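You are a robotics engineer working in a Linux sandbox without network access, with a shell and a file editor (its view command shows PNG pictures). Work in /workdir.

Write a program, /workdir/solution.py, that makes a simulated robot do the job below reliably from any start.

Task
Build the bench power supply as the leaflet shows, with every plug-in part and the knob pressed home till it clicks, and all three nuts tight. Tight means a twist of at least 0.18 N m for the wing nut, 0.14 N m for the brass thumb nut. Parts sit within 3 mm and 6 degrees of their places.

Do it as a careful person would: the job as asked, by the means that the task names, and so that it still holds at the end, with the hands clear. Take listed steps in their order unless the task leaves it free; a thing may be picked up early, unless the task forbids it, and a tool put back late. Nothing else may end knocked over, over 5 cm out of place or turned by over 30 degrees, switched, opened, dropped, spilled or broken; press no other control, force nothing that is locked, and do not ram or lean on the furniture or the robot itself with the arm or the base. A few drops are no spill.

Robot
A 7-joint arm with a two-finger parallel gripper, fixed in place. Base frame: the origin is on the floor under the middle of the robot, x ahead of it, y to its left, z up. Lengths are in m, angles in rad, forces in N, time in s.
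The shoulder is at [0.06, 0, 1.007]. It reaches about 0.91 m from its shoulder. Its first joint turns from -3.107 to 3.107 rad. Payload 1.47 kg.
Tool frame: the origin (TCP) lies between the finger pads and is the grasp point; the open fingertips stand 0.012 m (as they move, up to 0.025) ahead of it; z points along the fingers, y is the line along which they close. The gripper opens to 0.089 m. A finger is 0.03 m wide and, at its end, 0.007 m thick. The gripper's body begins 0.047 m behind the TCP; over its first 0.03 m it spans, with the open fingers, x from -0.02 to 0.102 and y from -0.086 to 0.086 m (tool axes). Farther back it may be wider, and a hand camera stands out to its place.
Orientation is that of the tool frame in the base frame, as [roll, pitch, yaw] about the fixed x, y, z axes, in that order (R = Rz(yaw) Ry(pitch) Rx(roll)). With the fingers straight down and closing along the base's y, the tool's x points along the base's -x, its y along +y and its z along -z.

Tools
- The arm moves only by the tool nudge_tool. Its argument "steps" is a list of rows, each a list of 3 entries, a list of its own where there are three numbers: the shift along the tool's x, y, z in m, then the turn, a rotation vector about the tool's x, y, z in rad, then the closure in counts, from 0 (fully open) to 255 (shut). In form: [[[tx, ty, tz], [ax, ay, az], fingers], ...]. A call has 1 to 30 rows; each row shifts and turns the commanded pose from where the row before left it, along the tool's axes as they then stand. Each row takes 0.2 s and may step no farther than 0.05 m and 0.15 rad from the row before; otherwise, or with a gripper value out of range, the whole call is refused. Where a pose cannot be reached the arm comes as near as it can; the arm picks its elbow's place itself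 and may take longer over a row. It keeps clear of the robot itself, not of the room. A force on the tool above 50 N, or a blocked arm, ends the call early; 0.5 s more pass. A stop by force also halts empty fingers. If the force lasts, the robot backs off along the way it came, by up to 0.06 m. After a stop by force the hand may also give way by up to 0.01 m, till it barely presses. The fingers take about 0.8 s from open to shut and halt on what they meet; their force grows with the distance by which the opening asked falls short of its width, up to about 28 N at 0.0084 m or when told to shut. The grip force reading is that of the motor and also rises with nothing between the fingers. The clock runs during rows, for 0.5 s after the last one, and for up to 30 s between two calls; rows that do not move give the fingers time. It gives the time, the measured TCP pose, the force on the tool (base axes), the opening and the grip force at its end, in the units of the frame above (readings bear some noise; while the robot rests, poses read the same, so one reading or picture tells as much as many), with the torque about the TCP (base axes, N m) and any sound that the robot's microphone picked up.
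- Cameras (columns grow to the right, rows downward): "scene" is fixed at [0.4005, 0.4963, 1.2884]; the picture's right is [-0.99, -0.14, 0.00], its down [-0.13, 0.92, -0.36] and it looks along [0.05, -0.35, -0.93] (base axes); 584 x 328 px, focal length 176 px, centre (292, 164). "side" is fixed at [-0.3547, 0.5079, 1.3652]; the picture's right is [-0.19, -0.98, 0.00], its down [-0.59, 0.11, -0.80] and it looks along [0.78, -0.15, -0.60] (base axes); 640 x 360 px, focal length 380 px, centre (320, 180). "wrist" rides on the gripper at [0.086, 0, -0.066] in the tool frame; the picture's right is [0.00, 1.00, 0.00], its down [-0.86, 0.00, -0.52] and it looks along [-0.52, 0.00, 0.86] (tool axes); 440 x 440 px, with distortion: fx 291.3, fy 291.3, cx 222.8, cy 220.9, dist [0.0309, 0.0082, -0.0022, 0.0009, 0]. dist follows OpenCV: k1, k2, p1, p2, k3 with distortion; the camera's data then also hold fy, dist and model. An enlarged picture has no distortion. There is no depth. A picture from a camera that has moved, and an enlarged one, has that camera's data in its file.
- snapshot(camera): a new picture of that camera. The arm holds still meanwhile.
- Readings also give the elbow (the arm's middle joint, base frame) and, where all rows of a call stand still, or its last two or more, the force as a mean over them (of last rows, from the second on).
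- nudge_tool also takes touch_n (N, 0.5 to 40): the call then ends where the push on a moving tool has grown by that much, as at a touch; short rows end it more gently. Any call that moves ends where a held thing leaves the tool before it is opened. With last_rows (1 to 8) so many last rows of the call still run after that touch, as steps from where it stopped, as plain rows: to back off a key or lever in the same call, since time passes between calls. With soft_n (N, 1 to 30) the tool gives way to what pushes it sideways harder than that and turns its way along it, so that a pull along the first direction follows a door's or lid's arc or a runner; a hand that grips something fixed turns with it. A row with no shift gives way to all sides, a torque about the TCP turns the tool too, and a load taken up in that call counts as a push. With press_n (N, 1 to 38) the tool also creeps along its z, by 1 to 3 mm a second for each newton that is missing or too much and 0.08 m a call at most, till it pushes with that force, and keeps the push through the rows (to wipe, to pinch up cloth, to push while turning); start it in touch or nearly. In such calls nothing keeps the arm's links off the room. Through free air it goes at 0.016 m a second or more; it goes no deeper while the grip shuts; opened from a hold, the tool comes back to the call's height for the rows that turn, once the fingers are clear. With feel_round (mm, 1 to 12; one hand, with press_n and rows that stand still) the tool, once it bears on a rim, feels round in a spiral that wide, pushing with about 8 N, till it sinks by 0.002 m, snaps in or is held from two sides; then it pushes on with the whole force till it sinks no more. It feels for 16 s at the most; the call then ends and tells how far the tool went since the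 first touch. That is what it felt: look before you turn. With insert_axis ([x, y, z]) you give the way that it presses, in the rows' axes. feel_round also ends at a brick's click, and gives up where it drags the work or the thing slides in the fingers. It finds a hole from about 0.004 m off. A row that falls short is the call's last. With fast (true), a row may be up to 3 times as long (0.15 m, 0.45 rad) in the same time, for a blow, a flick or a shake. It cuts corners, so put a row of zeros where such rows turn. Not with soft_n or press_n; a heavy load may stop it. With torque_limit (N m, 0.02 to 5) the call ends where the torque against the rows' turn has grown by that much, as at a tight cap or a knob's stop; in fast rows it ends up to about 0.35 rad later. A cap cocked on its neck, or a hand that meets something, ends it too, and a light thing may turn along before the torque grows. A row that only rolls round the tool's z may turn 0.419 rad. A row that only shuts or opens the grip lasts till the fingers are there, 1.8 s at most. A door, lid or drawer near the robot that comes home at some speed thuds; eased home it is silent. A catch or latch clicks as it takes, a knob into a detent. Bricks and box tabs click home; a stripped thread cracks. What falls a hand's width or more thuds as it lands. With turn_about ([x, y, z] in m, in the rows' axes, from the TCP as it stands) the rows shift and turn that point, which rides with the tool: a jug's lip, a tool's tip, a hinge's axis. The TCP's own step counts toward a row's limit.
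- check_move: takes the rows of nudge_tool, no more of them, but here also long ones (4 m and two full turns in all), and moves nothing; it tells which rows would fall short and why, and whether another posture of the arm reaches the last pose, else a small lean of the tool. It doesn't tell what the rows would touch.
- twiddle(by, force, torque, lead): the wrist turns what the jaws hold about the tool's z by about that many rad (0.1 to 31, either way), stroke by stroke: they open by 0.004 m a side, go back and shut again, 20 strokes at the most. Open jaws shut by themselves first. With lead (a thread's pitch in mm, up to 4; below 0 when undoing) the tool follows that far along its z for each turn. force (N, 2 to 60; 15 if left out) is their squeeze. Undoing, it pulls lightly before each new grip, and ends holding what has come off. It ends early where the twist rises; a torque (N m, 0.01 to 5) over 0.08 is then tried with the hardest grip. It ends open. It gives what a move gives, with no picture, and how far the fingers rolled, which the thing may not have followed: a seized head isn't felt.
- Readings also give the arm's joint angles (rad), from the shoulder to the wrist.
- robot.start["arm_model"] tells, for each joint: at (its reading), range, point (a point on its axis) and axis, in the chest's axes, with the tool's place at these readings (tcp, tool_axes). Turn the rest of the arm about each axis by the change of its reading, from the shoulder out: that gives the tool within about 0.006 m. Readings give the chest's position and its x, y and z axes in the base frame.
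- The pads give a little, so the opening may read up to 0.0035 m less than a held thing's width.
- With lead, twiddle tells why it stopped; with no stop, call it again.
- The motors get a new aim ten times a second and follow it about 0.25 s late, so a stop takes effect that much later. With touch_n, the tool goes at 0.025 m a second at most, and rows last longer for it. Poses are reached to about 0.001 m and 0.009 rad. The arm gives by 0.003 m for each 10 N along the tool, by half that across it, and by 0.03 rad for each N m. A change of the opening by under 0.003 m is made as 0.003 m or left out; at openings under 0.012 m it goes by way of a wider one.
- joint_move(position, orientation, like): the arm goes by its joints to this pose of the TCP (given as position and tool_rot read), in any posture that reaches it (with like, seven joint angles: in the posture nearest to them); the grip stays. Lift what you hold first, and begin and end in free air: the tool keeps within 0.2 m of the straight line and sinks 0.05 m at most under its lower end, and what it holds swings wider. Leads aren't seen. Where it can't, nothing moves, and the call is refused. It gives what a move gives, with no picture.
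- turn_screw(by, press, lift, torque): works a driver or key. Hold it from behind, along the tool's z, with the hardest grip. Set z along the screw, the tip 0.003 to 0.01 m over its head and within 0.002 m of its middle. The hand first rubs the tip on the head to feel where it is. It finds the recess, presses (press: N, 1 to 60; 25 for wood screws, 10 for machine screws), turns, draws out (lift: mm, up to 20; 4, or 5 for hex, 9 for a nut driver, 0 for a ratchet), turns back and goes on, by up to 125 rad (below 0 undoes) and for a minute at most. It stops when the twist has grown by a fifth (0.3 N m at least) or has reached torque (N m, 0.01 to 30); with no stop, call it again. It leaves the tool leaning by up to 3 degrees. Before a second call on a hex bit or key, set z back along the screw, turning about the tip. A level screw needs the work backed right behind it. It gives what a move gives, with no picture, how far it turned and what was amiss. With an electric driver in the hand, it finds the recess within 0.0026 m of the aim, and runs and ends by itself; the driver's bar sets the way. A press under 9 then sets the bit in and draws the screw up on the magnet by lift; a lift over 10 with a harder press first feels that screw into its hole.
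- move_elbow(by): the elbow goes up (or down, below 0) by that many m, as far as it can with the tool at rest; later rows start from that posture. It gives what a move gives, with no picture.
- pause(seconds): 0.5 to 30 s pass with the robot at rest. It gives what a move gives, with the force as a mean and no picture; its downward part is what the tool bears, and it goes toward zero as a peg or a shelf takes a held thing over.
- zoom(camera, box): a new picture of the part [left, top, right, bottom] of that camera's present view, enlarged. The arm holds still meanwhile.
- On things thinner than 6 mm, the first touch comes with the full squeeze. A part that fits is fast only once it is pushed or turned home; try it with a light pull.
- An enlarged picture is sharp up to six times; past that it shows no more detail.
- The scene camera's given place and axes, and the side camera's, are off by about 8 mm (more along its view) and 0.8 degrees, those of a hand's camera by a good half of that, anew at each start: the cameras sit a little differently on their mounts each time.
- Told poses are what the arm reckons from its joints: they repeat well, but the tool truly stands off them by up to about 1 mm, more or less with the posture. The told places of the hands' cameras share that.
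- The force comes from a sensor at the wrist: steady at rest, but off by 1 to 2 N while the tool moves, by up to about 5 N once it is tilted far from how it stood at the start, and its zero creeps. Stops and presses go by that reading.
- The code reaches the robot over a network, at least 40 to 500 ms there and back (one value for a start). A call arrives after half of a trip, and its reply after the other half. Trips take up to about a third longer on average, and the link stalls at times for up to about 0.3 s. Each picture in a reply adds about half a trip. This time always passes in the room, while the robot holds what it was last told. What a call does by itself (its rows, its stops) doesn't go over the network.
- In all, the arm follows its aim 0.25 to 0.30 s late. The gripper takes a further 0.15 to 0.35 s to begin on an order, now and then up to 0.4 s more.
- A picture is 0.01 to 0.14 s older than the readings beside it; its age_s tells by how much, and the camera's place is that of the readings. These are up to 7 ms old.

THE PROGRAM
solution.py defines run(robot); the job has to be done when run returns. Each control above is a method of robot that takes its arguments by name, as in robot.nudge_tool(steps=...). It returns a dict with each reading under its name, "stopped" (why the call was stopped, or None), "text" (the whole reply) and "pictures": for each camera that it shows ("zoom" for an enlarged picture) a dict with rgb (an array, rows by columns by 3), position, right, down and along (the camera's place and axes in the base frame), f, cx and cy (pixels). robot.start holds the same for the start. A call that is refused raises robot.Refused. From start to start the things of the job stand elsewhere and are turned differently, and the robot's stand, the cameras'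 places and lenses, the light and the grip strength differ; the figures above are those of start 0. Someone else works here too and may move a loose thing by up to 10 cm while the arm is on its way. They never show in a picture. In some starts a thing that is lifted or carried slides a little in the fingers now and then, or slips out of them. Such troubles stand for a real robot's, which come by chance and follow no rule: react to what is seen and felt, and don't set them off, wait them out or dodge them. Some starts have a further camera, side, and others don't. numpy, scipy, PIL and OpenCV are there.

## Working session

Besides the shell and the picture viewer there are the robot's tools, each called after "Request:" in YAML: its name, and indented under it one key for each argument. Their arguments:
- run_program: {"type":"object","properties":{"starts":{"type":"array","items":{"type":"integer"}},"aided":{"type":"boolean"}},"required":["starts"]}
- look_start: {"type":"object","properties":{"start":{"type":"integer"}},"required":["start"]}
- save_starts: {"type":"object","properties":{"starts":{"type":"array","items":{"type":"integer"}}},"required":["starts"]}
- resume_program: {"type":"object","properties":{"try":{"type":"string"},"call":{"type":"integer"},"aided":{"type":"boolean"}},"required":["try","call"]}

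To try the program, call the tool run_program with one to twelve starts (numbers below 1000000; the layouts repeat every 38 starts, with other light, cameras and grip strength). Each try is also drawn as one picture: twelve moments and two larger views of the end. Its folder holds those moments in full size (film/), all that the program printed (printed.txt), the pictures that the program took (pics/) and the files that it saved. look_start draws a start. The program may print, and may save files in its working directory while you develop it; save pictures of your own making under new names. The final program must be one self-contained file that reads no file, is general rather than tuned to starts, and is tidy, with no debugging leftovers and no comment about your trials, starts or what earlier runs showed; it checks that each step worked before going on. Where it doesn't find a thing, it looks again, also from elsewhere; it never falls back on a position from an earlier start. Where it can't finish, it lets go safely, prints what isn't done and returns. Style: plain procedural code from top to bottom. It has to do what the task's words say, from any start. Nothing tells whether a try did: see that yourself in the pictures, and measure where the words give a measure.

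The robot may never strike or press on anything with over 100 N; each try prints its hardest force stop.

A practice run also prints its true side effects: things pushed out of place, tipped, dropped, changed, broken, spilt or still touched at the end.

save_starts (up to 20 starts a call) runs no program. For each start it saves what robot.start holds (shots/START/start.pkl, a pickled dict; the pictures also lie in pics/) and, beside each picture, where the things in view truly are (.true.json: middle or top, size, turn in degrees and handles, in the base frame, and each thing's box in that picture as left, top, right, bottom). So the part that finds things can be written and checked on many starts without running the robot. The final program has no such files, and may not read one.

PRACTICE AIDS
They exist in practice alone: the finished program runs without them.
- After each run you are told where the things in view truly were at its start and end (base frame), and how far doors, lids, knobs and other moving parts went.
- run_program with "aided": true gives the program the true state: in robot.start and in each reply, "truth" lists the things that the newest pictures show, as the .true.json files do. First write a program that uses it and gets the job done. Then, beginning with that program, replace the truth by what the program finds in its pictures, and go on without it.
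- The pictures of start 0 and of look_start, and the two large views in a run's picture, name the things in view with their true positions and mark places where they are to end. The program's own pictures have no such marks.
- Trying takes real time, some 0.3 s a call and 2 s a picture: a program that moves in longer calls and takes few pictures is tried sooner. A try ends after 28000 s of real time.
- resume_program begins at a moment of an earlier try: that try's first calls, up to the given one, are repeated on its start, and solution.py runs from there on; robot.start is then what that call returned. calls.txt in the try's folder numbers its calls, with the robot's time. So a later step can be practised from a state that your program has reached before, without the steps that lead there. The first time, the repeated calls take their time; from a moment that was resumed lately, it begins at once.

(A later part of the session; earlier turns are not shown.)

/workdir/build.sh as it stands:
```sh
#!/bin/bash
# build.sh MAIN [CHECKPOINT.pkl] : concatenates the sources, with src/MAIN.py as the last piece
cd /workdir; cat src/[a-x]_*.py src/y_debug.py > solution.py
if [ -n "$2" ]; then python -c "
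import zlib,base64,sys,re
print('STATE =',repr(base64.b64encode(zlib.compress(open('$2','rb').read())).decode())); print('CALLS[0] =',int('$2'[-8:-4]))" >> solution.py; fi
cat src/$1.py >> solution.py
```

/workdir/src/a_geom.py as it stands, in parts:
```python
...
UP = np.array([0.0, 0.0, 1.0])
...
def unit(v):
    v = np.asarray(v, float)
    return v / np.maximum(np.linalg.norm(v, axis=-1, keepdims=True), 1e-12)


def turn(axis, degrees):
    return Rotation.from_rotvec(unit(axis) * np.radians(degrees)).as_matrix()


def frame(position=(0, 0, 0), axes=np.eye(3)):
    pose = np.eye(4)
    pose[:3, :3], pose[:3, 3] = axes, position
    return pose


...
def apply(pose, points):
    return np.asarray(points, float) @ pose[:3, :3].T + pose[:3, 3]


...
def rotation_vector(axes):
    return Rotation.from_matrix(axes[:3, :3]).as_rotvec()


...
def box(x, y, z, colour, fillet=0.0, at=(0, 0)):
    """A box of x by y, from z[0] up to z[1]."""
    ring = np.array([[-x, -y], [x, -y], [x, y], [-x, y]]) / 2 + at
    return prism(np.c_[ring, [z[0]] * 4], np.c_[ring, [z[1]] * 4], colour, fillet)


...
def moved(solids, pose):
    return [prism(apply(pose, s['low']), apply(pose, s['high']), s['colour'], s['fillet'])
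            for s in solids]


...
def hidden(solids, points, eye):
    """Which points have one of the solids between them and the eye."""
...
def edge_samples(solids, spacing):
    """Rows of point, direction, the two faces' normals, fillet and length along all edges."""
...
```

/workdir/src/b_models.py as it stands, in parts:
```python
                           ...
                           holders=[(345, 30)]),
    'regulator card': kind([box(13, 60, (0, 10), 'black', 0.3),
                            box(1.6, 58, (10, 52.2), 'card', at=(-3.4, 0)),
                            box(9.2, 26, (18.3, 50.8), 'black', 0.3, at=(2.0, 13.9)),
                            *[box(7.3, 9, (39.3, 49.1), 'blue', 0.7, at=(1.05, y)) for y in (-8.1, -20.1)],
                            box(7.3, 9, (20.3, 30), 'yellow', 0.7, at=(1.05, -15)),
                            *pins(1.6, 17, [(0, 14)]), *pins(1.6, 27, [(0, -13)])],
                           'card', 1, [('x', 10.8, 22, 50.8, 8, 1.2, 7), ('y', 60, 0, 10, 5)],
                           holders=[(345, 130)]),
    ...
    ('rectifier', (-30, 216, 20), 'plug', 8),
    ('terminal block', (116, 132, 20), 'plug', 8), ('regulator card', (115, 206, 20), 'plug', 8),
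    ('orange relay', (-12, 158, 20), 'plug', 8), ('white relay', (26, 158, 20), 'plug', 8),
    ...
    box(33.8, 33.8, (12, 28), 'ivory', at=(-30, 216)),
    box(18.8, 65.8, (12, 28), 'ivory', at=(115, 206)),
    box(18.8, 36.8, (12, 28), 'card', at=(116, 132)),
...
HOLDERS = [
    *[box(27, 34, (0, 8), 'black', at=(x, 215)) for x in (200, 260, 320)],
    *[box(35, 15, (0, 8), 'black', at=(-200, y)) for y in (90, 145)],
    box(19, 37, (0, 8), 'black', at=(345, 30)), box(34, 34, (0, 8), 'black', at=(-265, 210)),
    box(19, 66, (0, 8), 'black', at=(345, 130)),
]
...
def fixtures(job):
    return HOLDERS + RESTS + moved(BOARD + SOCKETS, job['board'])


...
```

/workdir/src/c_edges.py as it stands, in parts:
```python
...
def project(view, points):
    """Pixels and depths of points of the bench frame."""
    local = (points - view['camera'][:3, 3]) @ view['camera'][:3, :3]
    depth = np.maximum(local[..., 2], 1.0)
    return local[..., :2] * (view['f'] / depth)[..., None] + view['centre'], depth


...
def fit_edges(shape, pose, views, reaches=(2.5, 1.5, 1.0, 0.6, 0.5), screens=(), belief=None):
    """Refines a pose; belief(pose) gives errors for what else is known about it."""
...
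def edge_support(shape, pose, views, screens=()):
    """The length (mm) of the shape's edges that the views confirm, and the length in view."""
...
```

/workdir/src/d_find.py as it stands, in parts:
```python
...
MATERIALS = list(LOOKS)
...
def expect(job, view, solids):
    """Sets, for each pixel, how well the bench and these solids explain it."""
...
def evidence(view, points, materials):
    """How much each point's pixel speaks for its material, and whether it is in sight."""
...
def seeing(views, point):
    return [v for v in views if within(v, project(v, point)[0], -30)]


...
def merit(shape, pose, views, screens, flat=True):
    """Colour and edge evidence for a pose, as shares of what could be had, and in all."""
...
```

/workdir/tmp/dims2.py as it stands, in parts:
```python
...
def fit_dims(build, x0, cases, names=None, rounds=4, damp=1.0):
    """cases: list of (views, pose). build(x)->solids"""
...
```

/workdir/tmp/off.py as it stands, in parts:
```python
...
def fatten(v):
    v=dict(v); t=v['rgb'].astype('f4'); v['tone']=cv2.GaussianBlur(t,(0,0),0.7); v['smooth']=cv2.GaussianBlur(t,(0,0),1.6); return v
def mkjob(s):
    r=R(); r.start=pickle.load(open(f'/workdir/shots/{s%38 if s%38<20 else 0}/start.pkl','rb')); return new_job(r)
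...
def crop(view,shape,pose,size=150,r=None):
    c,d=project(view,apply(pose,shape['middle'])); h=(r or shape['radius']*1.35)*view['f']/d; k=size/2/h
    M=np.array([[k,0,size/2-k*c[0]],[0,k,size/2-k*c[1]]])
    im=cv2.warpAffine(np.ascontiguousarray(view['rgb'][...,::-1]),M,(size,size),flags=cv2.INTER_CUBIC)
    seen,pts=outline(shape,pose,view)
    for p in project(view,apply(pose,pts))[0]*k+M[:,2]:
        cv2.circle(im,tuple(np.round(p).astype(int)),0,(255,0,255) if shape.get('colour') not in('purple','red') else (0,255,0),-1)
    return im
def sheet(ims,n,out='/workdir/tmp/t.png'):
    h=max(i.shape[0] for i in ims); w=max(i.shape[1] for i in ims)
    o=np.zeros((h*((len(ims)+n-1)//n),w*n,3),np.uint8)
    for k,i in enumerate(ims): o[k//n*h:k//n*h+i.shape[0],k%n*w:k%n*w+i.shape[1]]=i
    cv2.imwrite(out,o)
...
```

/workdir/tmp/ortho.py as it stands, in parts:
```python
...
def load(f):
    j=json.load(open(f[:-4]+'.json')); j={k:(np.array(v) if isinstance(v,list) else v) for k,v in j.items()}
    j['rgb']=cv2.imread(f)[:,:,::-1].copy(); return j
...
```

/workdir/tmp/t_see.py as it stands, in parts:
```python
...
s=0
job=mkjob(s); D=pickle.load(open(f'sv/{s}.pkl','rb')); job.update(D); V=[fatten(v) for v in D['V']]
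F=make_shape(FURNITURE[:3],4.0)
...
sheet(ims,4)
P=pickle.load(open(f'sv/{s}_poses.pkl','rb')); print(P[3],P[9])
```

View /workdir/tmp/t.png

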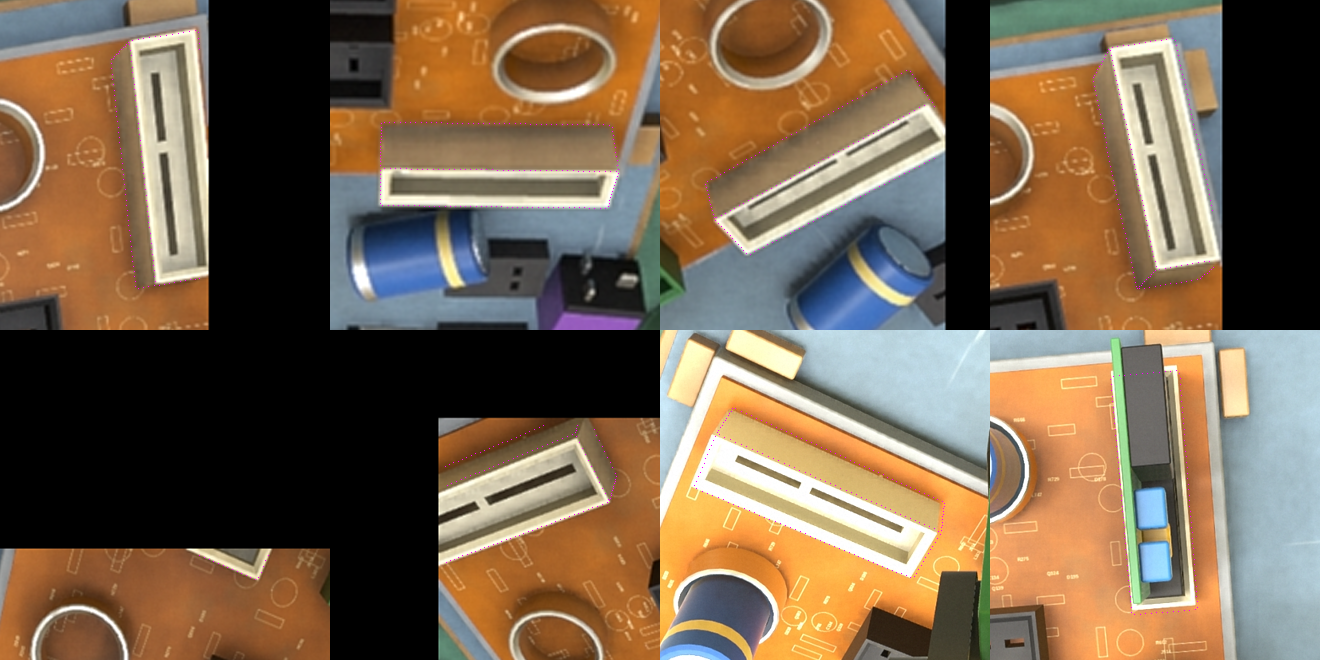

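```bash
cd /workdir/tmp; cat > t9.py <<'E'
from dims2 import *
S.debug=lambda *a:0
W=[fatten(v) for v in pickle.load(open('/workdir/runs/022_start1/views.pkl','rb'))]
for nm,V,c,z,col in (('sock',W[-2:-1],(114,206),(12,28),'ivory'),('hold',W[-1:],(344,130),(0,8),'black')):
    def build(x): return [box(x[0],x[1],z,col,at=c)]
    x,poses,sh=fit_dims(build,[18,66],[(V,frame())]); print(nm,apply(poses[0],np.r_[c,z[1]]))
def card(x): return [box(x[0], 60, (0, 10), 'black', 0.3),
                            box(1.6, 58, (10, x[1]), 'card', at=(x[2], 0)),
                            box(x[3], 26, (x[4], x[5]), 'black', 0.3, at=(x[6], 13.9)),
                            *[box(7.3, 9, (x[7], x[7]+9.8), 'blue', 0.7, at=(x[8], y)) for y in (-8.1, -20.1)],
                            box(7.3, 9, (x[9], x[9]+9.7), 'yellow', 0.7, at=(x[8], -15))]
print(os.listdir('/workdir/tmp/sv'))
V0=pickle.load(open('V0.pkl','rb')); print({k:len(v) for k,v in V0.items()})
E
python t9.py; ls -t *.py | head -8; cat $(ls -t *.py | sed -n 3p)
```

```text
[18.02 65.97] [np.float64(0.99)]
[18.02 65.97] [np.float64(0.99)]
[18.02 65.96] [np.float64(0.99)]
[18.02 65.96] [np.float64(0.99)]
sock [114.3  206.96  28.28]
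[18. 66.] [np.float64(0.14)]
[18. 66.] [np.float64(0.23)]
[18. 66.] [np.float64(0.48)]
[18. 66.] [np.float64(0.47)]
hold [358.86  36.74 -71.89]
['9_poses.pkl', '10_poses.pkl', '2_poses.pkl', '2.pkl', '0_poses.pkl', '10.pkl', '1_poses.pkl', '7.pkl', '0.pkl', '4.pkl', '9.pkl', '1.pkl', '4_poses.pkl', '7_poses.pkl']
{'board': 52, 'pad': 3, 'disc': 5, 'trafo': 5, 'rect': 5, 'fuse': 5, 'knob': 5, 'wing': 4, 'panel1': 5, 'panel2': 5, 'spacer': 5, 'cap': 5, 'relay': 5, 'card': 3, 'term': 5, 'nut': 5, 'hrelay': 3, 'hterm': 5, 'hfuse': 5, 'hrect': 4, 'fingers': 5, 'fingersz': 3}
t9.py
t5.py
t8.py
t7.py
t6.py
t4.py
t3.py
dims2.py
from dims2 import *
# per-socket outer size and place, from the calibration views of several starts
res={}
for d in ('011_start1','010_start2','010_start4','010_start7'):
    d='/workdir/runs/'+d; s=int(d.split('start')[-1]); job=mkjob(s); S.debug=lambda *a:0
    P=sorted(glob.glob(d+'/pics/*zoom.png'))[:14]
    k=max(i for i,p in enumerate(P[:6]) if json.load(open(p[:-4]+'.json'))['f']<310)
    seen=board_in(picview(job,P[k])); recognise_board(job,picview(job,P[k+1],dist=500.),*seen)
    V=[picview(job,p) for p in P[k+2:k+8]]; fit_mount(job,V)
    for i,so in enumerate(SOCKETS[:10]+SOCKETS[12:]):
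        sh=make_shape([so],1.0,50) if so['colour']!='mirror' else dict(solids=[so],edges=edge_samples([so],1.0)); c=(so['high'].mean(0)); scr=[o for o in SOCKETS if o is not so and np.linalg.norm(o['high'].mean(0)-c)>3]
        bel=lambda p:np.r_[rotation_vector(p)*5000,p[2,3]*1]
        best=max((fit_edges(sh,frame((dx,dy,0)),V,(1.0,.7,.6),scr,bel) for dx in (-2,-1,0,1,2) for dy in (-1,0,1)),key=lambda p:edge_support(sh,p,V,scr)[0])
        res.setdefault(i,[c]).append(np.r_[apply(best,c)-c,np.divide(*edge_support(sh,best,V,scr))])
for i,r in res.items(): print(r[0],*r[1:])
V0=pickle.load(open('V0.pkl','rb')); print([ (k,len(v)) for k,v in V0.items()], V0['card'][0].keys())
```

```bash
cd /workdir/tmp; cat t5.py | head -30; cat > t9.py <<'E'
from dims2 import *
S.debug=lambda *a:0
for s in (0,1,2,4,7,9,10):
    job=mkjob(s); D=pickle.load(open(f'sv/{s}.pkl','rb')); job.update(D)
    V=[fatten(v) for v in D['V']['right']] if isinstance(D['V'],dict) else [fatten(v) for v in D['V']]
    P=pickle.load(open(f'sv/{s}_poses.pkl','rb'))
    card=job['parts'][8]['shape']
    V=seeing(V,np.array([344,130,20.]))
    best=max((fit_edges(card,frame((x,130,8),turn(UP,yaw)),V,(1.5,1.0,.7,.6)) for x in (342,344,346) for yaw in (0,180)),key=lambda p:edge_support(card,p,V)[0])
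    so=box(18,66,(0,8),'black',at=(344,130)); sh=dict(solids=[so],edges=edge_samples([so],1.0))
    o=[np.divide(*edge_support(sh,frame((dx,0,0)),V,moved(card['solids'],best))) for dx in np.arange(-2,2.1,0.5)]
    print(s,len(V),best[:3,3],np.degrees(rotation_vector(best)),round(np.divide(*edge_support(card,best,V)),2),np.round(o,2))
E
python t9.py
```

```text
from dims2 import *
job=debug_load(None,pickle.load(open('/workdir/runs/021_start1/c0533.pkl','rb')))
V=[fatten(v) for v in pickle.load(open('/workdir/runs/022_start1/views.pkl','rb'))]
part=job['parts'][8]
P=frame((113.1,207.6,22.3),turn((1,0,0),-4))
W=[dict(v,screens=v['screens']+moved(part['shape']['solids'],P)) for v in V[:5]]+[V[5]]
x,poses,sock=fit_dims(lambda x:[box(x[0],x[1],(12,28),'ivory')],[15.8,65.8],[(W,frame((113.2,207.2,0)))]); print(poses[0])
ps=poses[0]
for v in V: v['screens']=v['screens']+moved(sock['solids'],ps)
def build(x):
    bw,bl,bh,bx,px,pl,ph,hw,hl,h0,h1,hy,cw,cl,c0,c1,cy1,cy2,yy,y0,y1=x
    f=px+0.8
    return [box(bw,bl,(0,bh),'black',0.3,at=(bx,0)),box(1.6,pl,(bh,ph),'card',at=(px,0)),box(hw,hl,(h0,h1),'black',0.3,at=(f+hw/2,hy)),
      *[box(cw,cl,(c0,c1),'blue',0.7,at=(f+cw/2,y)) for y in (cy1,cy2)],box(cw,cl,(y0,y1),'yellow',0.7,at=(f+cw/2,yy))]
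x0=np.array([10,60,8,0,-3.4,58,52,9,26,16,50,14,7.4,9,39,48,-8.1,-20.2,-15,20,28.5])
P=frame((113.1,207.6,22.3),turn((1,0,0),-4)@turn((0,1,0),-0.6))
for it in range(2):
  for i in (2,9,10,14,15,19,20,6,0,7):
    c=[]
    for dx in np.arange(-3,3.1,.5):
        y=x0.copy(); y[i]+=dx; so=build(y); sh=dict(solids=so,edges=edge_samples(so,1.5)); c.append((np.divide(*edge_support(sh,P,V[:5])),dx))
    x0[i]+=max(c)[1]
  x0,poses,sh=fit_dims(build,x0,[(V[:5],P)],rounds=3); P=poses[0]
print(P)
sheet([overlay(v,[(sh,P)],1.33,v['screens']) for v in V[1:5]]+[overlay(V[5],[(sock,ps)],1.33)],3)
0 4 [344.93 130.2    7.83] [-0.1 -0.4  0.4] 0.69 [0.25 0.4  0.37 0.42 0.3  0.25 0.58 0.75 0.46]
1 6 [344.26 130.17   7.26] [-0.01  0.07 -0.11] 0.67 [0.55 0.61 0.51 0.35 0.38 0.77 0.87 0.45 0.34]
2 7 [344.23 130.44   7.24] [-0.13 -0.15  0.2 ] 0.7 [0.5  0.6  0.5  0.3  0.26 0.65 0.86 0.42 0.26]
4 7 [344.54 129.76   7.68] [-0.54 -0.04  0.09] 0.65 [0.4  0.48 0.51 0.4  0.32 0.62 0.85 0.54 0.4 ]
7 8 [342.84 130.03   7.57] [-0.24 -0.23  0.27] 0.67 [0.37 0.42 0.67 0.63 0.4  0.6  0.78 0.58 0.48]
9 6 [344.44 130.04   7.63] [-0.36 -0.16  0.11] 0.65 [0.51 0.6  0.51 0.4  0.32 0.63 0.93 0.57 0.36]
10 7 [344.55 130.29   7.37] [ 0.1  -0.09 -0.04] 0.66 [0.48 0.59 0.43 0.29 0.24 0.51 0.86 0.57 0.24]
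```

```bash
cd /workdir && python - <<'E'
p='src/b_models.py'; s=open(p).read()
s=s.replace("box(13, 60, (0, 10), 'black', 0.3)","box(12, 60, (0, 10), 'black', 0.3)").replace("at=(-3.4, 0)","at=(-4, 0)").replace("at=(2.0, 13.9)","at=(1.4, 13.9)").replace("at=(1.05, y)","at=(0.45, y)").replace("at=(1.05, -15)","at=(0.45, -15)").replace("50.8, 8, 1.2, 7)","50.8, 8, 0.6, 7)")
s=s.replace("box(18.8, 65.8, (12, 28), 'ivory', at=(115, 206))","box(17.9, 65.9, (12, 28), 'ivory', at=(114, 206))")
s=s.replace("box(19, 66, (0, 8), 'black', at=(345, 130))","box(18, 66, (0, 8), 'black', at=(345, 130))")
s=s.replace("('regulator card', (115, 206, 20)","('regulator card', (114, 206, 20)")
open(p,'w').write(s)
E
./build.sh z_survey; cd tmp; python - <<'E'
from dims2 import *
S.debug=lambda *a:0
ims=[]
for s in (0,1,2,4,7,9,10):
    job=mkjob(s); D=pickle.load(open(f'sv/{s}.pkl','rb')); job.update(D)
    V=[fatten(v) for v in D['V']['right']]
    card=job['parts'][8]['shape']
    V=seeing(V,np.array([344,130,20.]))
    best=max((fit_edges(card,frame((x,130,8),turn(UP,yaw)),V,(1.5,1.0,.7,.6)) for x in (344,345,346) for yaw in (0,180)),key=lambda p:edge_support(card,p,V)[0])
    for v in V: expect(job,v,fixtures(job))
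    m=merit(card,best,V,HOLDERS)
    print(s,len(V),best[:3,3],np.degrees(rotation_vector(best)),round(m['edges'],2),round(m['colour'],2))
    ims+=[crop(v,card,best,260) for v in sorted(V,key=lambda v:np.abs(project(v,best[:3,3]+UP*20)[0]-220).max())[:2]]
sheet(ims[:10],5)
E
```

```text
Traceback (most recent call last):
  File "<stdin>", line 6, in <module>
TypeError: list indices must be integers or slices, not str
```

View /workdir/tmp/t.png

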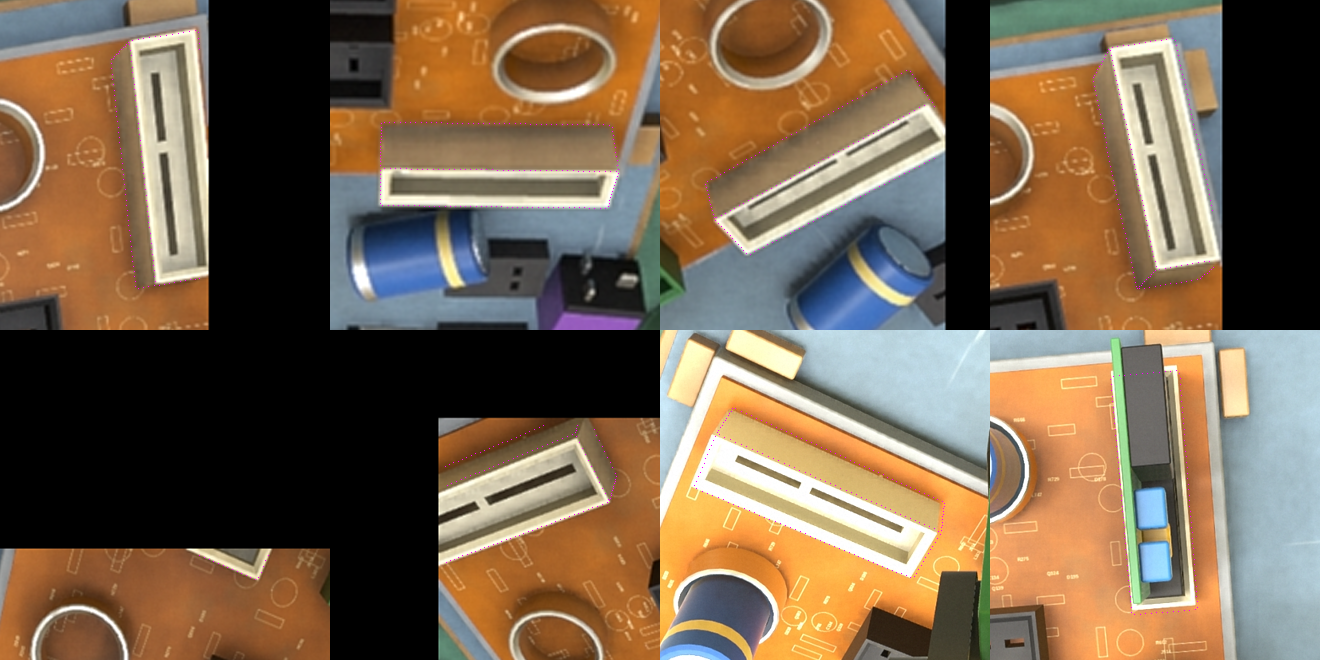

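```bash
cd /workdir/tmp; cat > t9.py <<'E'
from dims2 import *
S.debug=lambda *a:0
ims=[]
for s in (0,1,2,4,7,9,10):
    job=mkjob(s); D=pickle.load(open(f'sv/{s}.pkl','rb')); job.update(D)
    V=[fatten(v) for v in D['V']]
    card=job['parts'][8]['shape']
    V=seeing(V,np.array([344,130,20.]))
    best=max((fit_edges(card,frame((x,130,8),turn(UP,yaw)),V,(1.5,1.0,.7,.6)) for x in (344,345,346) for yaw in (0,180)),key=lambda p:edge_support(card,p,V)[0])
    for v in V: expect(job,v,fixtures(job))
    m=merit(card,best,V,HOLDERS)
    print(s,len(V),best[:3,3],np.degrees(rotation_vector(best)),round(m['edges'],2),round(m['colour'],2))
    ims+=[crop(v,card,best,260) for v in sorted(V,key=lambda v:np.abs(project(v,best[:3,3]+UP*20)[0]-220).max())[:2]]
sheet(ims[:5],5)
E
python t9.py
```

```text
0 4 [345.56 130.28   8.01] [-0.01 -0.48  0.46] 0.73 -0.01
1 6 [344.92 130.07   7.81] [ 0.    0.14 -0.08] 0.73 0.03
2 7 [344.91 130.39   7.75] [-0.08 -0.16  0.28] 0.74 0.04
4 7 [345.04 129.87   7.66] [-0.39  0.08  0.02] 0.72 0.02
7 8 [344.06 129.23  11.63] [ 0.05 -0.08  0.4 ] 0.71 -0.02
9 6 [345.06 130.13   7.97] [-0.16 -0.1  -0.03] 0.75 -0.03
10 7 [345.16 130.15   7.65] [ 0.   -0.02 -0.04] 0.72 0.06
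```

```bash
cd /workdir/tmp; cat >> t9.py <<'E'
    pts,areas,mats=card['faces']; P=apply(best,pts); A=areas@best[:3,:3].T
    for v in sorted(V,key=lambda v:np.abs(project(v,best[:3,3]+UP*20)[0]-220).max())[:2]:
        val,ins=evidence(v,P,mats); f=np.maximum(np.sum(A*unit(v['camera'][:3,3]-P),1),0); hid=hidden(moved(card['solids'],best),P+0.1*unit(A),v['camera'][:3,3])
        px=np.round(project(v,P)[0]).astype(int).clip(0,439)
        print('   ',[(MATERIALS[m],int(f[mats==m].sum()),int(f[(mats==m)&hid].sum()),round(float(np.average(val[(mats==m)&~hid],weights=f[(mats==m)&~hid]+1e-9)),1),np.median(v['tone'][px[:,1],px[:,0]][(mats==m)&~hid&(f>0)]/v['gain'],0).astype(int).tolist()) for m in set(mats) if ((mats==m)&~hid&(f>0)).any()])
E
sed -i 's/^sheet(ims.*//; s/for s in (0,1,2,4,7,9,10)/for s in (0,1,7)/' t9.py; echo "sheet(ims,6)" >> t9.py; python t9.py
```

```text
0 4 [345.56 130.28   8.01] [-0.01 -0.48  0.46] 0.73 -0.01
    [('black', 1201, 366, 0.1, [45, 44, 42]), ('yellow', 96, 46, 1.3, [97, 76, 45]), ('card', 399, 188, 0.5, [39, 61, 51]), ('blue', 177, 0, 1.6, [66, 85, 110])]
    [('black', 1006, 494, 0.0, [48, 56, 52]), ('card', 824, 0, 2.4, [59, 105, 71]), ('blue', 132, 3, 0.5, [80, 145, 184])]
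1 6 [344.92 130.07   7.81] [ 0.    0.14 -0.08] 0.73 0.03
    [('black', 994, 484, 0.3, [47, 48, 48]), ('card', 855, 0, 2.4, [59, 112, 75]), ('blue', 128, 2, 0.9, [88, 155, 198])]
    [('black', 1211, 317, 0.1, [46, 44, 36]), ('yellow', 95, 46, 0.0, [104, 80, 41]), ('card', 414, 215, 0.9, [50, 79, 66]), ('blue', 178, 0, 1.5, [65, 88, 110])]
7 8 [344.06 129.23  11.63] [ 0.05 -0.08  0.4 ] 0.71 -0.02
    [('black', 1151, 391, 0.2, [54, 51, 43]), ('yellow', 93, 52, -0.6, [115, 94, 48]), ('card', 345, 153, 0.6, [44, 71, 57]), ('blue', 171, 0, 1.6, [68, 91, 115])]
    [('black', 1009, 500, 0.1, [54, 57, 54]), ('card', 725, 0, 2.2, [63, 113, 77]), ('blue', 136, 4, 0.2, [84, 143, 191])]
```

View /workdir/tmp/t.png

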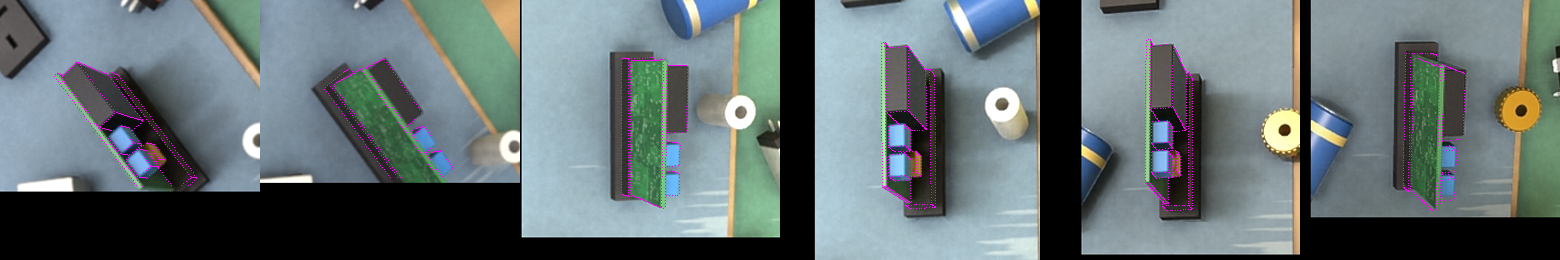

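```bash
cd /workdir; sed -n '/^def run/,$p' runs/019_start1/solution.py | cut -c1-260; cut -c1-230 runs/019_start1/log.txt | tail -32; grep -A1 "^4[89][0-9] " runs/021_start1/calls_full.txt | grep -i heard | cut -c1-900 | head -3
```

```text
def run(robot):
    robot = Counted(robot)
    job = debug_load(robot, STATE)
    part = job['parts'][3]; P = part['pose']
    def rep(tag):
        r = job['reply']; t = tool_pose(job)
        debug(tag, t[:3, 3], 'aim', (job['aim'] - t)[:3, 3], 'yaw %.1f' % np.degrees(np.arctan2(t[1, 0], t[0, 0])), r['ft_force'], r['wrist_torque'], r['finger_gap'], r["joints allow a turn about the tool's z of"], r['clock'], r['stopped'], [l for l in r['text
    for stroke in range(6):
        room = job['reply']["joints allow a turn about the tool's z of"][0] - 0.2
        n = int(room / 0.39) + 1
        st = nudge(job, [[[0, 0, 0], [0, 0, room / n], 255]] * n, press_n=2, torque_limit=0.1); rep('turn')
        if st: break
        set_gap(job, 42)
        nudge(job, [[[0, 0, 0], [0, 0, -np.pi / 8], counts(42)]] * 16); rep('back')
        set_gap(job, 0); rep('grip')
    debug_save(job, 'end')
    job['aim'] = tool_pose(job)
    for k in range(25):
        nudge(job, [[[0, 0, 0], [0, 0, 0.04], 255]]); rep('step')
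        if abs(job['reply']['wrist_torque'][2]) > 0.45: break
    debug_shot('nut', look(job, P[:3, 3], 30), part['shape'], P)
    set_gap(job, 42); rep('open'); travel(job, raised(tool_pose(job), 40))
    debug_save(job, 'tight')
 214 grip [-96.72 209.41  85.17] aim [-0.35 -0.49 -0.1 ] yaw -90.3 [0.9, -0.3, 0.6] [-0.01, -0.02, -0.01] 0.0028 [6.283, -0.698] 318.6 None []
 215 turn [-96.72 209.55  84.27] aim [ 0.  0. -0.] yaw -78.9 [-0.4, 0.2, 2.5] [-0.02, 0.0, 0.03] 0.0032 [0.349, -6.283] 324.6 None []
 217 back [-96.79 209.62  83.67] aim [ 0.07 -0.07  0.6 ] yaw -78.6 [0.0, 0.3, 0.0] [-0.03, 0.0, 0.01] 0.042 [6.283, -0.524] 330.0 None []
 218 grip [-96.93 209.34  84.37] aim [ 0.21  0.21 -0.1 ] yaw -78.6 [-0.4, -0.2, 2.3] [-0.05, 0.0, -0.03] 0.0032 [6.283, -0.524] 331.9 None []
 219 turn [-97.08 209.2   83.57] aim [0. 0. 0.] yaw -67.3 [0.1, 0.3, 2.1] [-0.07, 0.04, 0.03] 0.0032 [0.524, -6.283] 336.9 None []
 221 back [-97.22 209.2   82.57] aim [ 0.14 -0.    1.  ] yaw -67.0 [-0.2, 0.3, -0.1] [-0.04, -0.03, 0.01] 0.042 [6.283, -0.349] 342.4 None []
 222 grip [-97.07 209.48  83.07] aim [-0.   -0.28  0.5 ] yaw -67.2 [0.1, 0.8, 0.2] [-0.03, -0.05, 0.0] 0.0028 [6.283, -0.349] 344.4 None []
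 223 turn [-97.64 209.06  82.37] aim [-0.  0.  0.] yaw 6.3 [-1.4, 0.7, 0.0] [-0.03, -0.03, -0.09] 0.0032 [1.92, -5.411] 348.6 stopped in row 15: the torque grew by the amount asked; the commanded pose is now the measured one ['sto
 223 CHECKPOINT end clock 349 cpu 2
 224 step [-97.64 209.06  82.37] aim [0. 0. 0.] yaw 4.6 [-0.9, 0.7, 0.0] [-0.06, -0.09, 0.08] 0.0032 [1.745, -5.411] 349.5 None []
 225 step [-97.64 209.06  82.37] aim [0. 0. 0.] yaw 2.3 [-0.1, 0.4, -0.6] [-0.02, 0.01, 0.09] 0.0032 [1.745, -5.411] 350.3 None []
 226 step [-97.64 209.06  82.37] aim [0. 0. 0.] yaw 0.2 [-0.1, 0.5, -0.2] [-0.06, -0.01, 0.09] 0.0032 [1.745, -5.411] 351.1 None []
 227 step [-97.64 209.2   82.37] aim [-0.   -0.14 -0.  ] yaw -2.1 [-0.2, 0.3, 0.1] [-0.04, -0.05, 0.13] 0.0032 [1.745, -5.585] 352.0 None []
 228 step [-97.64 209.2   82.37] aim [-0.   -0.14 -0.  ] yaw -4.4 [0.1, 0.2, -0.4] [-0.03, 0.01, 0.12] 0.0032 [1.571, -5.585] 352.8 None []
 229 step [-97.64 209.2   82.37] aim [-0.   -0.14 -0.  ] yaw -6.8 [0.1, 0.2, -0.4] [0.01, 0.01, 0.11] 0.0032 [1.571, -5.585] 353.7 None []
 230 step [-97.57 209.27  82.37] aim [-0.07 -0.21 -0.  ] yaw -9.0 [0.1, 0.3, 0.0] [-0.03, -0.04, 0.17] 0.0032 [1.571, -5.585] 354.5 None []
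 231 step [-97.5  209.2   82.37] aim [-0.14 -0.14 -0.  ] yaw -11.4 [-0.1, 0.4, -0.3] [0.03, -0.02, 0.13] 0.0032 [1.571, -5.585] 355.4 None []
 232 step [-97.57 209.27  82.37] aim [-0.07 -0.21 -0.  ] yaw -13.4 [-0.2, -0.1, 0.4] [-0.07, -0.02, 0.16] 0.0032 [1.571, -5.76] 356.2 None []
 233 step [-97.57 209.41  82.37] aim [-0.07 -0.35 -0.  ] yaw -15.8 [0.0, 0.3, -0.2] [-0.04, 0.0, 0.17] 0.0032 [1.396, -5.76] 357.1 None []
 234 step [-97.5  209.48  82.37] aim [-0.14 -0.42 -0.  ] yaw -18.2 [0.1, 0.0, 0.0] [-0.07, -0.06, 0.22] 0.0032 [1.396, -5.76] 357.9 None []
 235 step [-97.5  209.48  82.37] aim [-0.14 -0.42 -0.  ] yaw -20.4 [-0.1, 0.1, -0.1] [-0.13, -0.1, 0.22] 0.0032 [1.396, -5.76] 358.8 None []
 236 step [-97.5  209.48  82.37] aim [-0.14 -0.42 -0.  ] yaw -22.5 [0.2, 0.6, -0.2] [-0.07, -0.01, 0.3] 0.0032 [1.396, -5.934] 359.6 None []
 237 step [-97.43 209.41  82.37] aim [-0.21 -0.35 -0.  ] yaw -24.8 [0.1, 0.7, -0.1] [0.06, 0.01, 0.27] 0.0032 [1.222, -5.934] 360.5 None []
 238 step [-97.36 209.48  82.37] aim [-0.28 -0.42 -0.  ] yaw -27.0 [-0.3, -0.1, -0.5] [0.0, -0.05, 0.27] 0.0032 [1.222, -5.934] 361.3 None []
 239 step [-97.36 209.48  82.37] aim [-0.28 -0.42 -0.  ] yaw -29.4 [0.4, 1.7, -0.3] [-0.21, -0.14, 0.38] 0.0032 [1.222, -5.934] 362.3 None []
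 240 step [-97.29 209.55  82.57] aim [-0.35 -0.49 -0.2 ] yaw -31.6 [0.3, -0.2, -0.2] [-0.08, -0.03, 0.36] 0.0032 [1.222, -6.109] 363.2 None []
 241 step [-97.36 209.48  82.57] aim [-0.28 -0.42 -0.2 ] yaw -33.9 [0.1, 0.2, 0.1] [-0.22, -0.02, 0.38] 0.0032 [1.047, -6.109] 364.2 None []
 242 step [-97.36 209.48  82.57] aim [-0.28 -0.42 -0.2 ] yaw -36.1 [0.2, 0.7, -0.5] [-0.02, -0.02, 0.39] 0.0032 [1.047, -6.109] 365.0 None []
 243 step [-97.36 209.48  82.57] aim [-0.28 -0.42 -0.2 ] yaw -38.2 [-0.2, -1.7, 0.8] [0.01, 0.02, 0.39] 0.0032 [1.047, -6.109] 365.9 None []
 244 step [-97.36 209.62  82.57] aim [-0.28 -0.57 -0.2 ] yaw -40.5 [-0.6, -1.3, 1.1] [0.09, -0.01, 0.52] 0.0036 [1.047, -6.109] 366.7 None []
 246 open [-97.43 208.56  82.27] aim [-0.21  0.5   0.1 ] yaw -41.2 [0.0, 0.6, -0.8] [-0.09, -0.01, 0.01] 0.042 [1.047, -6.109] 368.7 None []
 247 CHECKPOINT tight clock 370 cpu 2
    clock: 701.5 | position: [0.4301, 0.3096, 0.8064] | tool_rot: [-3.141, 0.003, 0.792] | ft_force: [-7.1, -4.6, 20.2] | mean force: [-5.49, -3.26, 16.57] | wrist_torque: [-0.1, 0.01, -0.01] | finger_gap: 0.0128 | grip_force: 27.7 | joint angles: [0.478, 0.297, 0.222, 2.178, -0.105, 0.681, -0.021] | elbow: [0.174, 0.0718, 1.2721] | joints allow a turn about the tool's z of: [3.84, -3.665] | chest position: [-0.0004, -0.0003, 1.007] | chest axes: [[1.0, 0.0, 0.0004], [0.0, 1.0, 0.0003], [-0.0004, -0.0003, 1.0]] | heard: snap
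```

```bash
cd /workdir; cut -c1-190 runs/021_start1/log.txt | grep -v "creep\|ease" | sed -n 1,200p | tail -62; grep -h "heard" runs/021_start1/calls_full.txt | head -2 | cut -c1-1200
```

```text
 379   held*0.47 capacitor c0.00 e0.78  [ 64.   217.08  33.1 ] up [ 0. -0.  1.] [-0.26  0.05 -3.27] [ 0.08 -0.32 -0.  ]
 381 CHECKPOINT capacitor clock 557 cpu 15
 381  move rectifier turn 0.03 44h 45l w 28 drop 0.0 [35. 35.] tcp in part [16.29 -0.   31.29] to [-342.  104.    6.]
 387   close rectifier c0.63 e0.88  [-204.4    -7.54   13.97] up [ 1.  0. -0.] [ 0.1   0.04 -0.03] [ 0.    0.   -0.05]
 387  move rectifier turn 0.02 45h 45l w 28 drop 0.0 [35. 35.] tcp in part [16.29  0.   31.29] to [-342.  104.    6.]
 392   grip 28 28.0 28.0 [0.1, 1.4, -0.5] short 0.13 False
 398   held rectifier c0.00 e0.92  [-342.    103.83   34.16] up [-0.  0.  1.] [-0.63 -0.3  -0.54] [-0.03 -0.45  0.01]
 400   down -0.01 True
 402  move rectifier mount 0.02 0 0 w 28 drop 0.0 [35. 35.] tcp in part [ 0.   -0.   35.56] to [-29.45 216.1   19.57]
 408   close rectifier c0.18 e0.69  [-342.77  104.45   18.04] up [-0.  0.  1.] [-0.29  0.12 -0.02] [-0.   -0.    0.01]
 408  move rectifier mount 0.01 0 0 w 28 drop 0.0 [35. 35.] tcp in part [ 0.    0.   35.56] to [-29.45 216.1   19.57]
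 413   grip 28 28.0 27.6 [-0.3, 0.9, 0.2] short 0.27 False
 419   held rectifier c0.00 e0.91  [-28.64 216.27  54.71] up [-0. -0.  1.] [-0.14  0.33 -0.05] [ 0.06 -0.27 -0.01]
 420   local [-0.32  0.75  0.02] [ 0.   -0.    0.02] [674. 825.]
 424   in 1.53 True [-29.47 216.25  21.1 ]
 424    touch [-29.78 217.    21.11] aim [-0.02 -0.22  0.  ] [-0.6, 0.6, 0.2] [-0.13, -0.07, 0.0] 0.028 ["stopped in row 5: the force on the tool changed by as much as was asked; the command
 425    press 8 {} [-29.86 217.25  21.01] aim [-0.02 -0.36  0.  ] [-2.1, -1.7, 7.9] [-0.21, 0.01, -0.03] 0.028 []
 427    press 14 {} [-29.93 217.33  20.91] aim [ 0.05 -0.43  0.  ] [-2.8, -2.5, 13.6] [-0.27, 0.05, -0.04] 0.028 []
 429    press 20 {} [-29.86 217.04  20.21] aim [-0.02 -0.22  0.  ] [-5.8, -7.1, 18.9] [-0.39, 0.17, -0.04] 0.028 ['heard: snap']
 431    press 26 {} [-29.79 217.32  19.81] aim [-0.09 -0.43  0.  ] [-8.5, -10.5, 25.6] [-0.38, 0.18, -0.03] 0.028 []
 433    press 32 {} [-29.68 218.53  16.71] aim [-0.  0.  0.] [-6.6, -8.0, 27.0] [-0.34, 0.09, -0.02] 0.028 []
 435   held*0.67 rectifier c0.00 e0.85  [-30.01 217.57  32.48] up [-0.    0.02  1.  ] [-0.78 -0.44 -3.68] [-0.06  0.58  0.04]
 437 CHECKPOINT rectifier clock 635 cpu 20
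 437  move terminal block hold 0.26 30l 60h w 31 drop 2.0 [38. 38.] tcp in part [23.05  0.   24.81] to [345.  30.   8.]
 443   close terminal block c0.75 e0.79  [226.38  -3.47   6.46] up [ 1. -0. -0.] [-0.21  0.3  -0.04] [-0.    0.    0.28]
 443  move terminal block hold 0.25 30l 60h w 31 drop 2.0 [38. 38.] tcp in part [23.05  0.   24.81] to [345.  30.   8.]
 448   grip 31 30.8 27.7 [-0.4, 1.3, 0.5] short -0.08 False
 454   held terminal block c0.00 e0.82  [344.37  30.28  32.89] up [-0.01 -0.    1.  ] [1.11 0.1  1.06] [-0.01  0.71  0.02]
 455   local [0.3  0.04 0.2 ] [ 0.    0.   -0.12] [157. 206.]
 459   in 1.84 False [344.83  29.65   9.85]
 459    touch [345.13  29.74  10.04] aim [0.16 0.43 0.16] [-0.4, 0.4, -0.5] [0.02, -0.02, 0.0] 0.0308 []
 461  move terminal block mount 0.02 0 0 w 13 drop 0.0 [20. 20.] tcp in part [ 0.   -0.   35.28] to [116.63 132.23  19.61]
 467   close terminal block c0.80 e0.87  [346.02  30.63  16.66] up [0. 0. 1.] [ 0.88  0.89 -2.04] [ 0.04 -0.03  0.04]
 467  move terminal block mount 0.01 0 0 w 13 drop 0.0 [20. 20.] tcp in part [ 0.    0.   35.28] to [116.63 132.23  19.61]
 472   grip 13 12.8 28.2 [-0.3, 0.8, -0.2] short -0.06 False
 478   held terminal block c0.00 e0.88  [116.37 133.34  52.88] up [0.   0.01 1.  ] [-0.21 -0.29 -0.2 ] [-0.01  0.71 -0.01]
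 479   local [-1.06  0.79 -0.22] [-0.    0.   -0.05] [709. 945.]
 483   in 1.73 True [116.41 132.8   21.35]
 483    touch [115.36 133.59  21.13] aim [ 0.24 -0.63 -0.  ] [-0.5, 0.8, 0.3] [-0.14, -0.06, 0.0] 0.0128 ["stopped in row 6: the force on the tool changed by as much as was asked; the comman
 484    press 8 {} [115.36 133.73  20.93] aim [ 0.24 -0.63  0.  ] [-3.0, -1.0, 8.9] [-0.18, -0.01, 0.0] 0.0128 []
 486    press 14 {} [115.57 133.8   20.73] aim [ 0.03 -0.7   0.  ] [-4.5, -2.4, 15.4] [-0.2, 0.06, -0.02] 0.0128 []
 488    press 20 {} [115.56 133.16  19.93] aim [-0.04  0.08  0.  ] [-7.1, -4.6, 20.2] [-0.1, 0.01, -0.01] 0.0128 ['heard: snap']
 490    press 26 {} [115.64 133.1   19.83] aim [0.03 0.01 0.  ] [-10.7, -8.0, 26.9] [-0.3, 0.08, 0.02] 0.0132 []
 492    press 32 {} [115.71 133.16  19.73] aim [-0.04  0.08  0.  ] [-11.9, -9.1, 32.0] [-0.2, 0.16, 0.0] 0.0132 []
 494   held terminal block c0.00 e0.75  [115.92 133.04  28.6 ] up [0.   0.02 1.  ] [-0.14  0.22 -0.12] [0.02 0.67 0.  ]
 496 CHECKPOINT terminal block clock 712 cpu 23
 496  move regulator card mount 0.01 0 0 w 11 drop 0.0 [18. 18.] tcp in part [ 1.3  8.  54.3] to [116.56 206.23  19.62]
 502   close regulator card c0.03 e0.68 LEAN [345.15 130.4   32.24] up [-0.01  0.04  1.  ] [0.23 0.24 1.17] [ 2.48  0.59 -0.65]
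 502  move regulator card mount 0.01 2 0 w 11 drop 0.0 [18. 18.] tcp in part [ 1.3  8.  54.3] to [116.56 206.23  19.62]
 507   grip 11 11.2 27.6 [-0.2, 0.0, 0.1] short -0.05 False
 513   held regulator card c0.00 e0.74  [116.87 205.85  66.82] up [0.   0.01 1.  ] [-0.07 -0.13 -0.07] [-0.04  0.32 -0.02]
 514   local [-0.71  0.97 -0.17] [0.   0.01 0.05] [ 868. 1045.]
 518   in 10.93 True [116.8  206.19  30.56]
 518    touch [116.1  207.16  30.39] aim [-0.02 -0.06  0.  ] [-0.8, 0.5, 0.9] [-0.11, -0.07, 0.01] 0.0112 ["stopped in row 3: the force on the tool changed by as much as was asked; the comma
 519    press 10 {'feel_round': 3} [112.75 208.3   23.79] aim [ 0. -0.  0.] [1.0, 1.0, -0.8] [-0.13, -0.21, 0.01] 0.0112 ['stopped in row 6: it sank and bears again, or is held from two side
 521    press 8 {} [112.84 208.3   23.82] aim [-0.07 -0.21  0.  ] [-2.5, -1.2, 7.5] [-0.28, 0.01, 0.01] 0.0112 []
 523    press 14 {} [112.64 208.15  23.03] aim [ 0.07 -0.07  0.  ] [-5.1, -3.6, 13.7] [-0.29, 0.12, 0.01] 0.0112 []
 525    press 20 {} [112.85 208.23  23.03] aim [-0.14 -0.14  0.  ] [-8.4, -6.4, 20.8] [-0.38, 0.24, 0.01] 0.0112 []
 527    press 26 {} [112.92 208.3   22.93] aim [-0.21 -0.21  0.  ] [-10.2, -8.7, 26.3] [-0.39, 0.29, 0.02] 0.0112 []
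 529    press 32 {} [113.09 208.62  22.77] aim [-0.21 -0.21  0.  ] [-13.3, -12.1, 32.7] [-0.36, 0.31, 0.04] 0.0112 []
 531   held regulator card c0.00 e0.73  [113.51 208.57  46.08] up [ 0.02 -0.03  1.  ] [-0.3  -0.   -0.31] [ 0.05 -0.9  -0.05]
 533 CHECKPOINT regulator card clock 774 cpu 25
    clock: 468.6 | position: [0.4212, 0.4358, 0.8035] | tool_rot: [3.141, 0.0, -0.522] | ft_force: [-6.8, -7.5, 20.2] | mean force: [-5.46, -6.17, 16.45] | wrist_torque: [-0.3, 0.16, 0.0] | finger_gap: 0.0248 | grip_force: 27.8 | joint angles: [0.803, 0.525, 0.084, 1.824, -0.059, 0.796, 1.44] | elbow: [0.1901, 0.141, 1.234] | joints allow a turn about the tool's z of: [2.269, -5.061] | chest position: [-0.0003, -0.0004, 1.0069] | chest axes: [[1.0, 0.0, 0.0004], [0.0, 1.0, 0.0005], [-0.0004, -0.0005, 1.0]] | heard: snap
    clock: 544.7 | position: [0.4524, 0.4049, 0.8032] | tool_rot: [-3.14, -0.002, -0.524] | ft_force: [-7.8, -7.6, 19.8] | mean force: [-5.78, -5.5, 16.07] | wrist_torque: [-0.24, 0.14, -0.02] | finger_gap: 0.0248 | grip_force: 28.4 | joint angles: [0.595, 0.527, 0.23, 1.836, -0.164, 0.794, 1.433] | elbow: [0.212, 0.1169, 1.234] | joints allow a turn about the tool's z of: [2.269, -5.061] | chest position: [-0.0003, -0.0005, 1.0071] | chest axes: [[1.0, 0.0, 0.0005], [0.0, 1.0, 0.0005], [-0.0005, -0.0005, 1.0]] | heard: snap
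```

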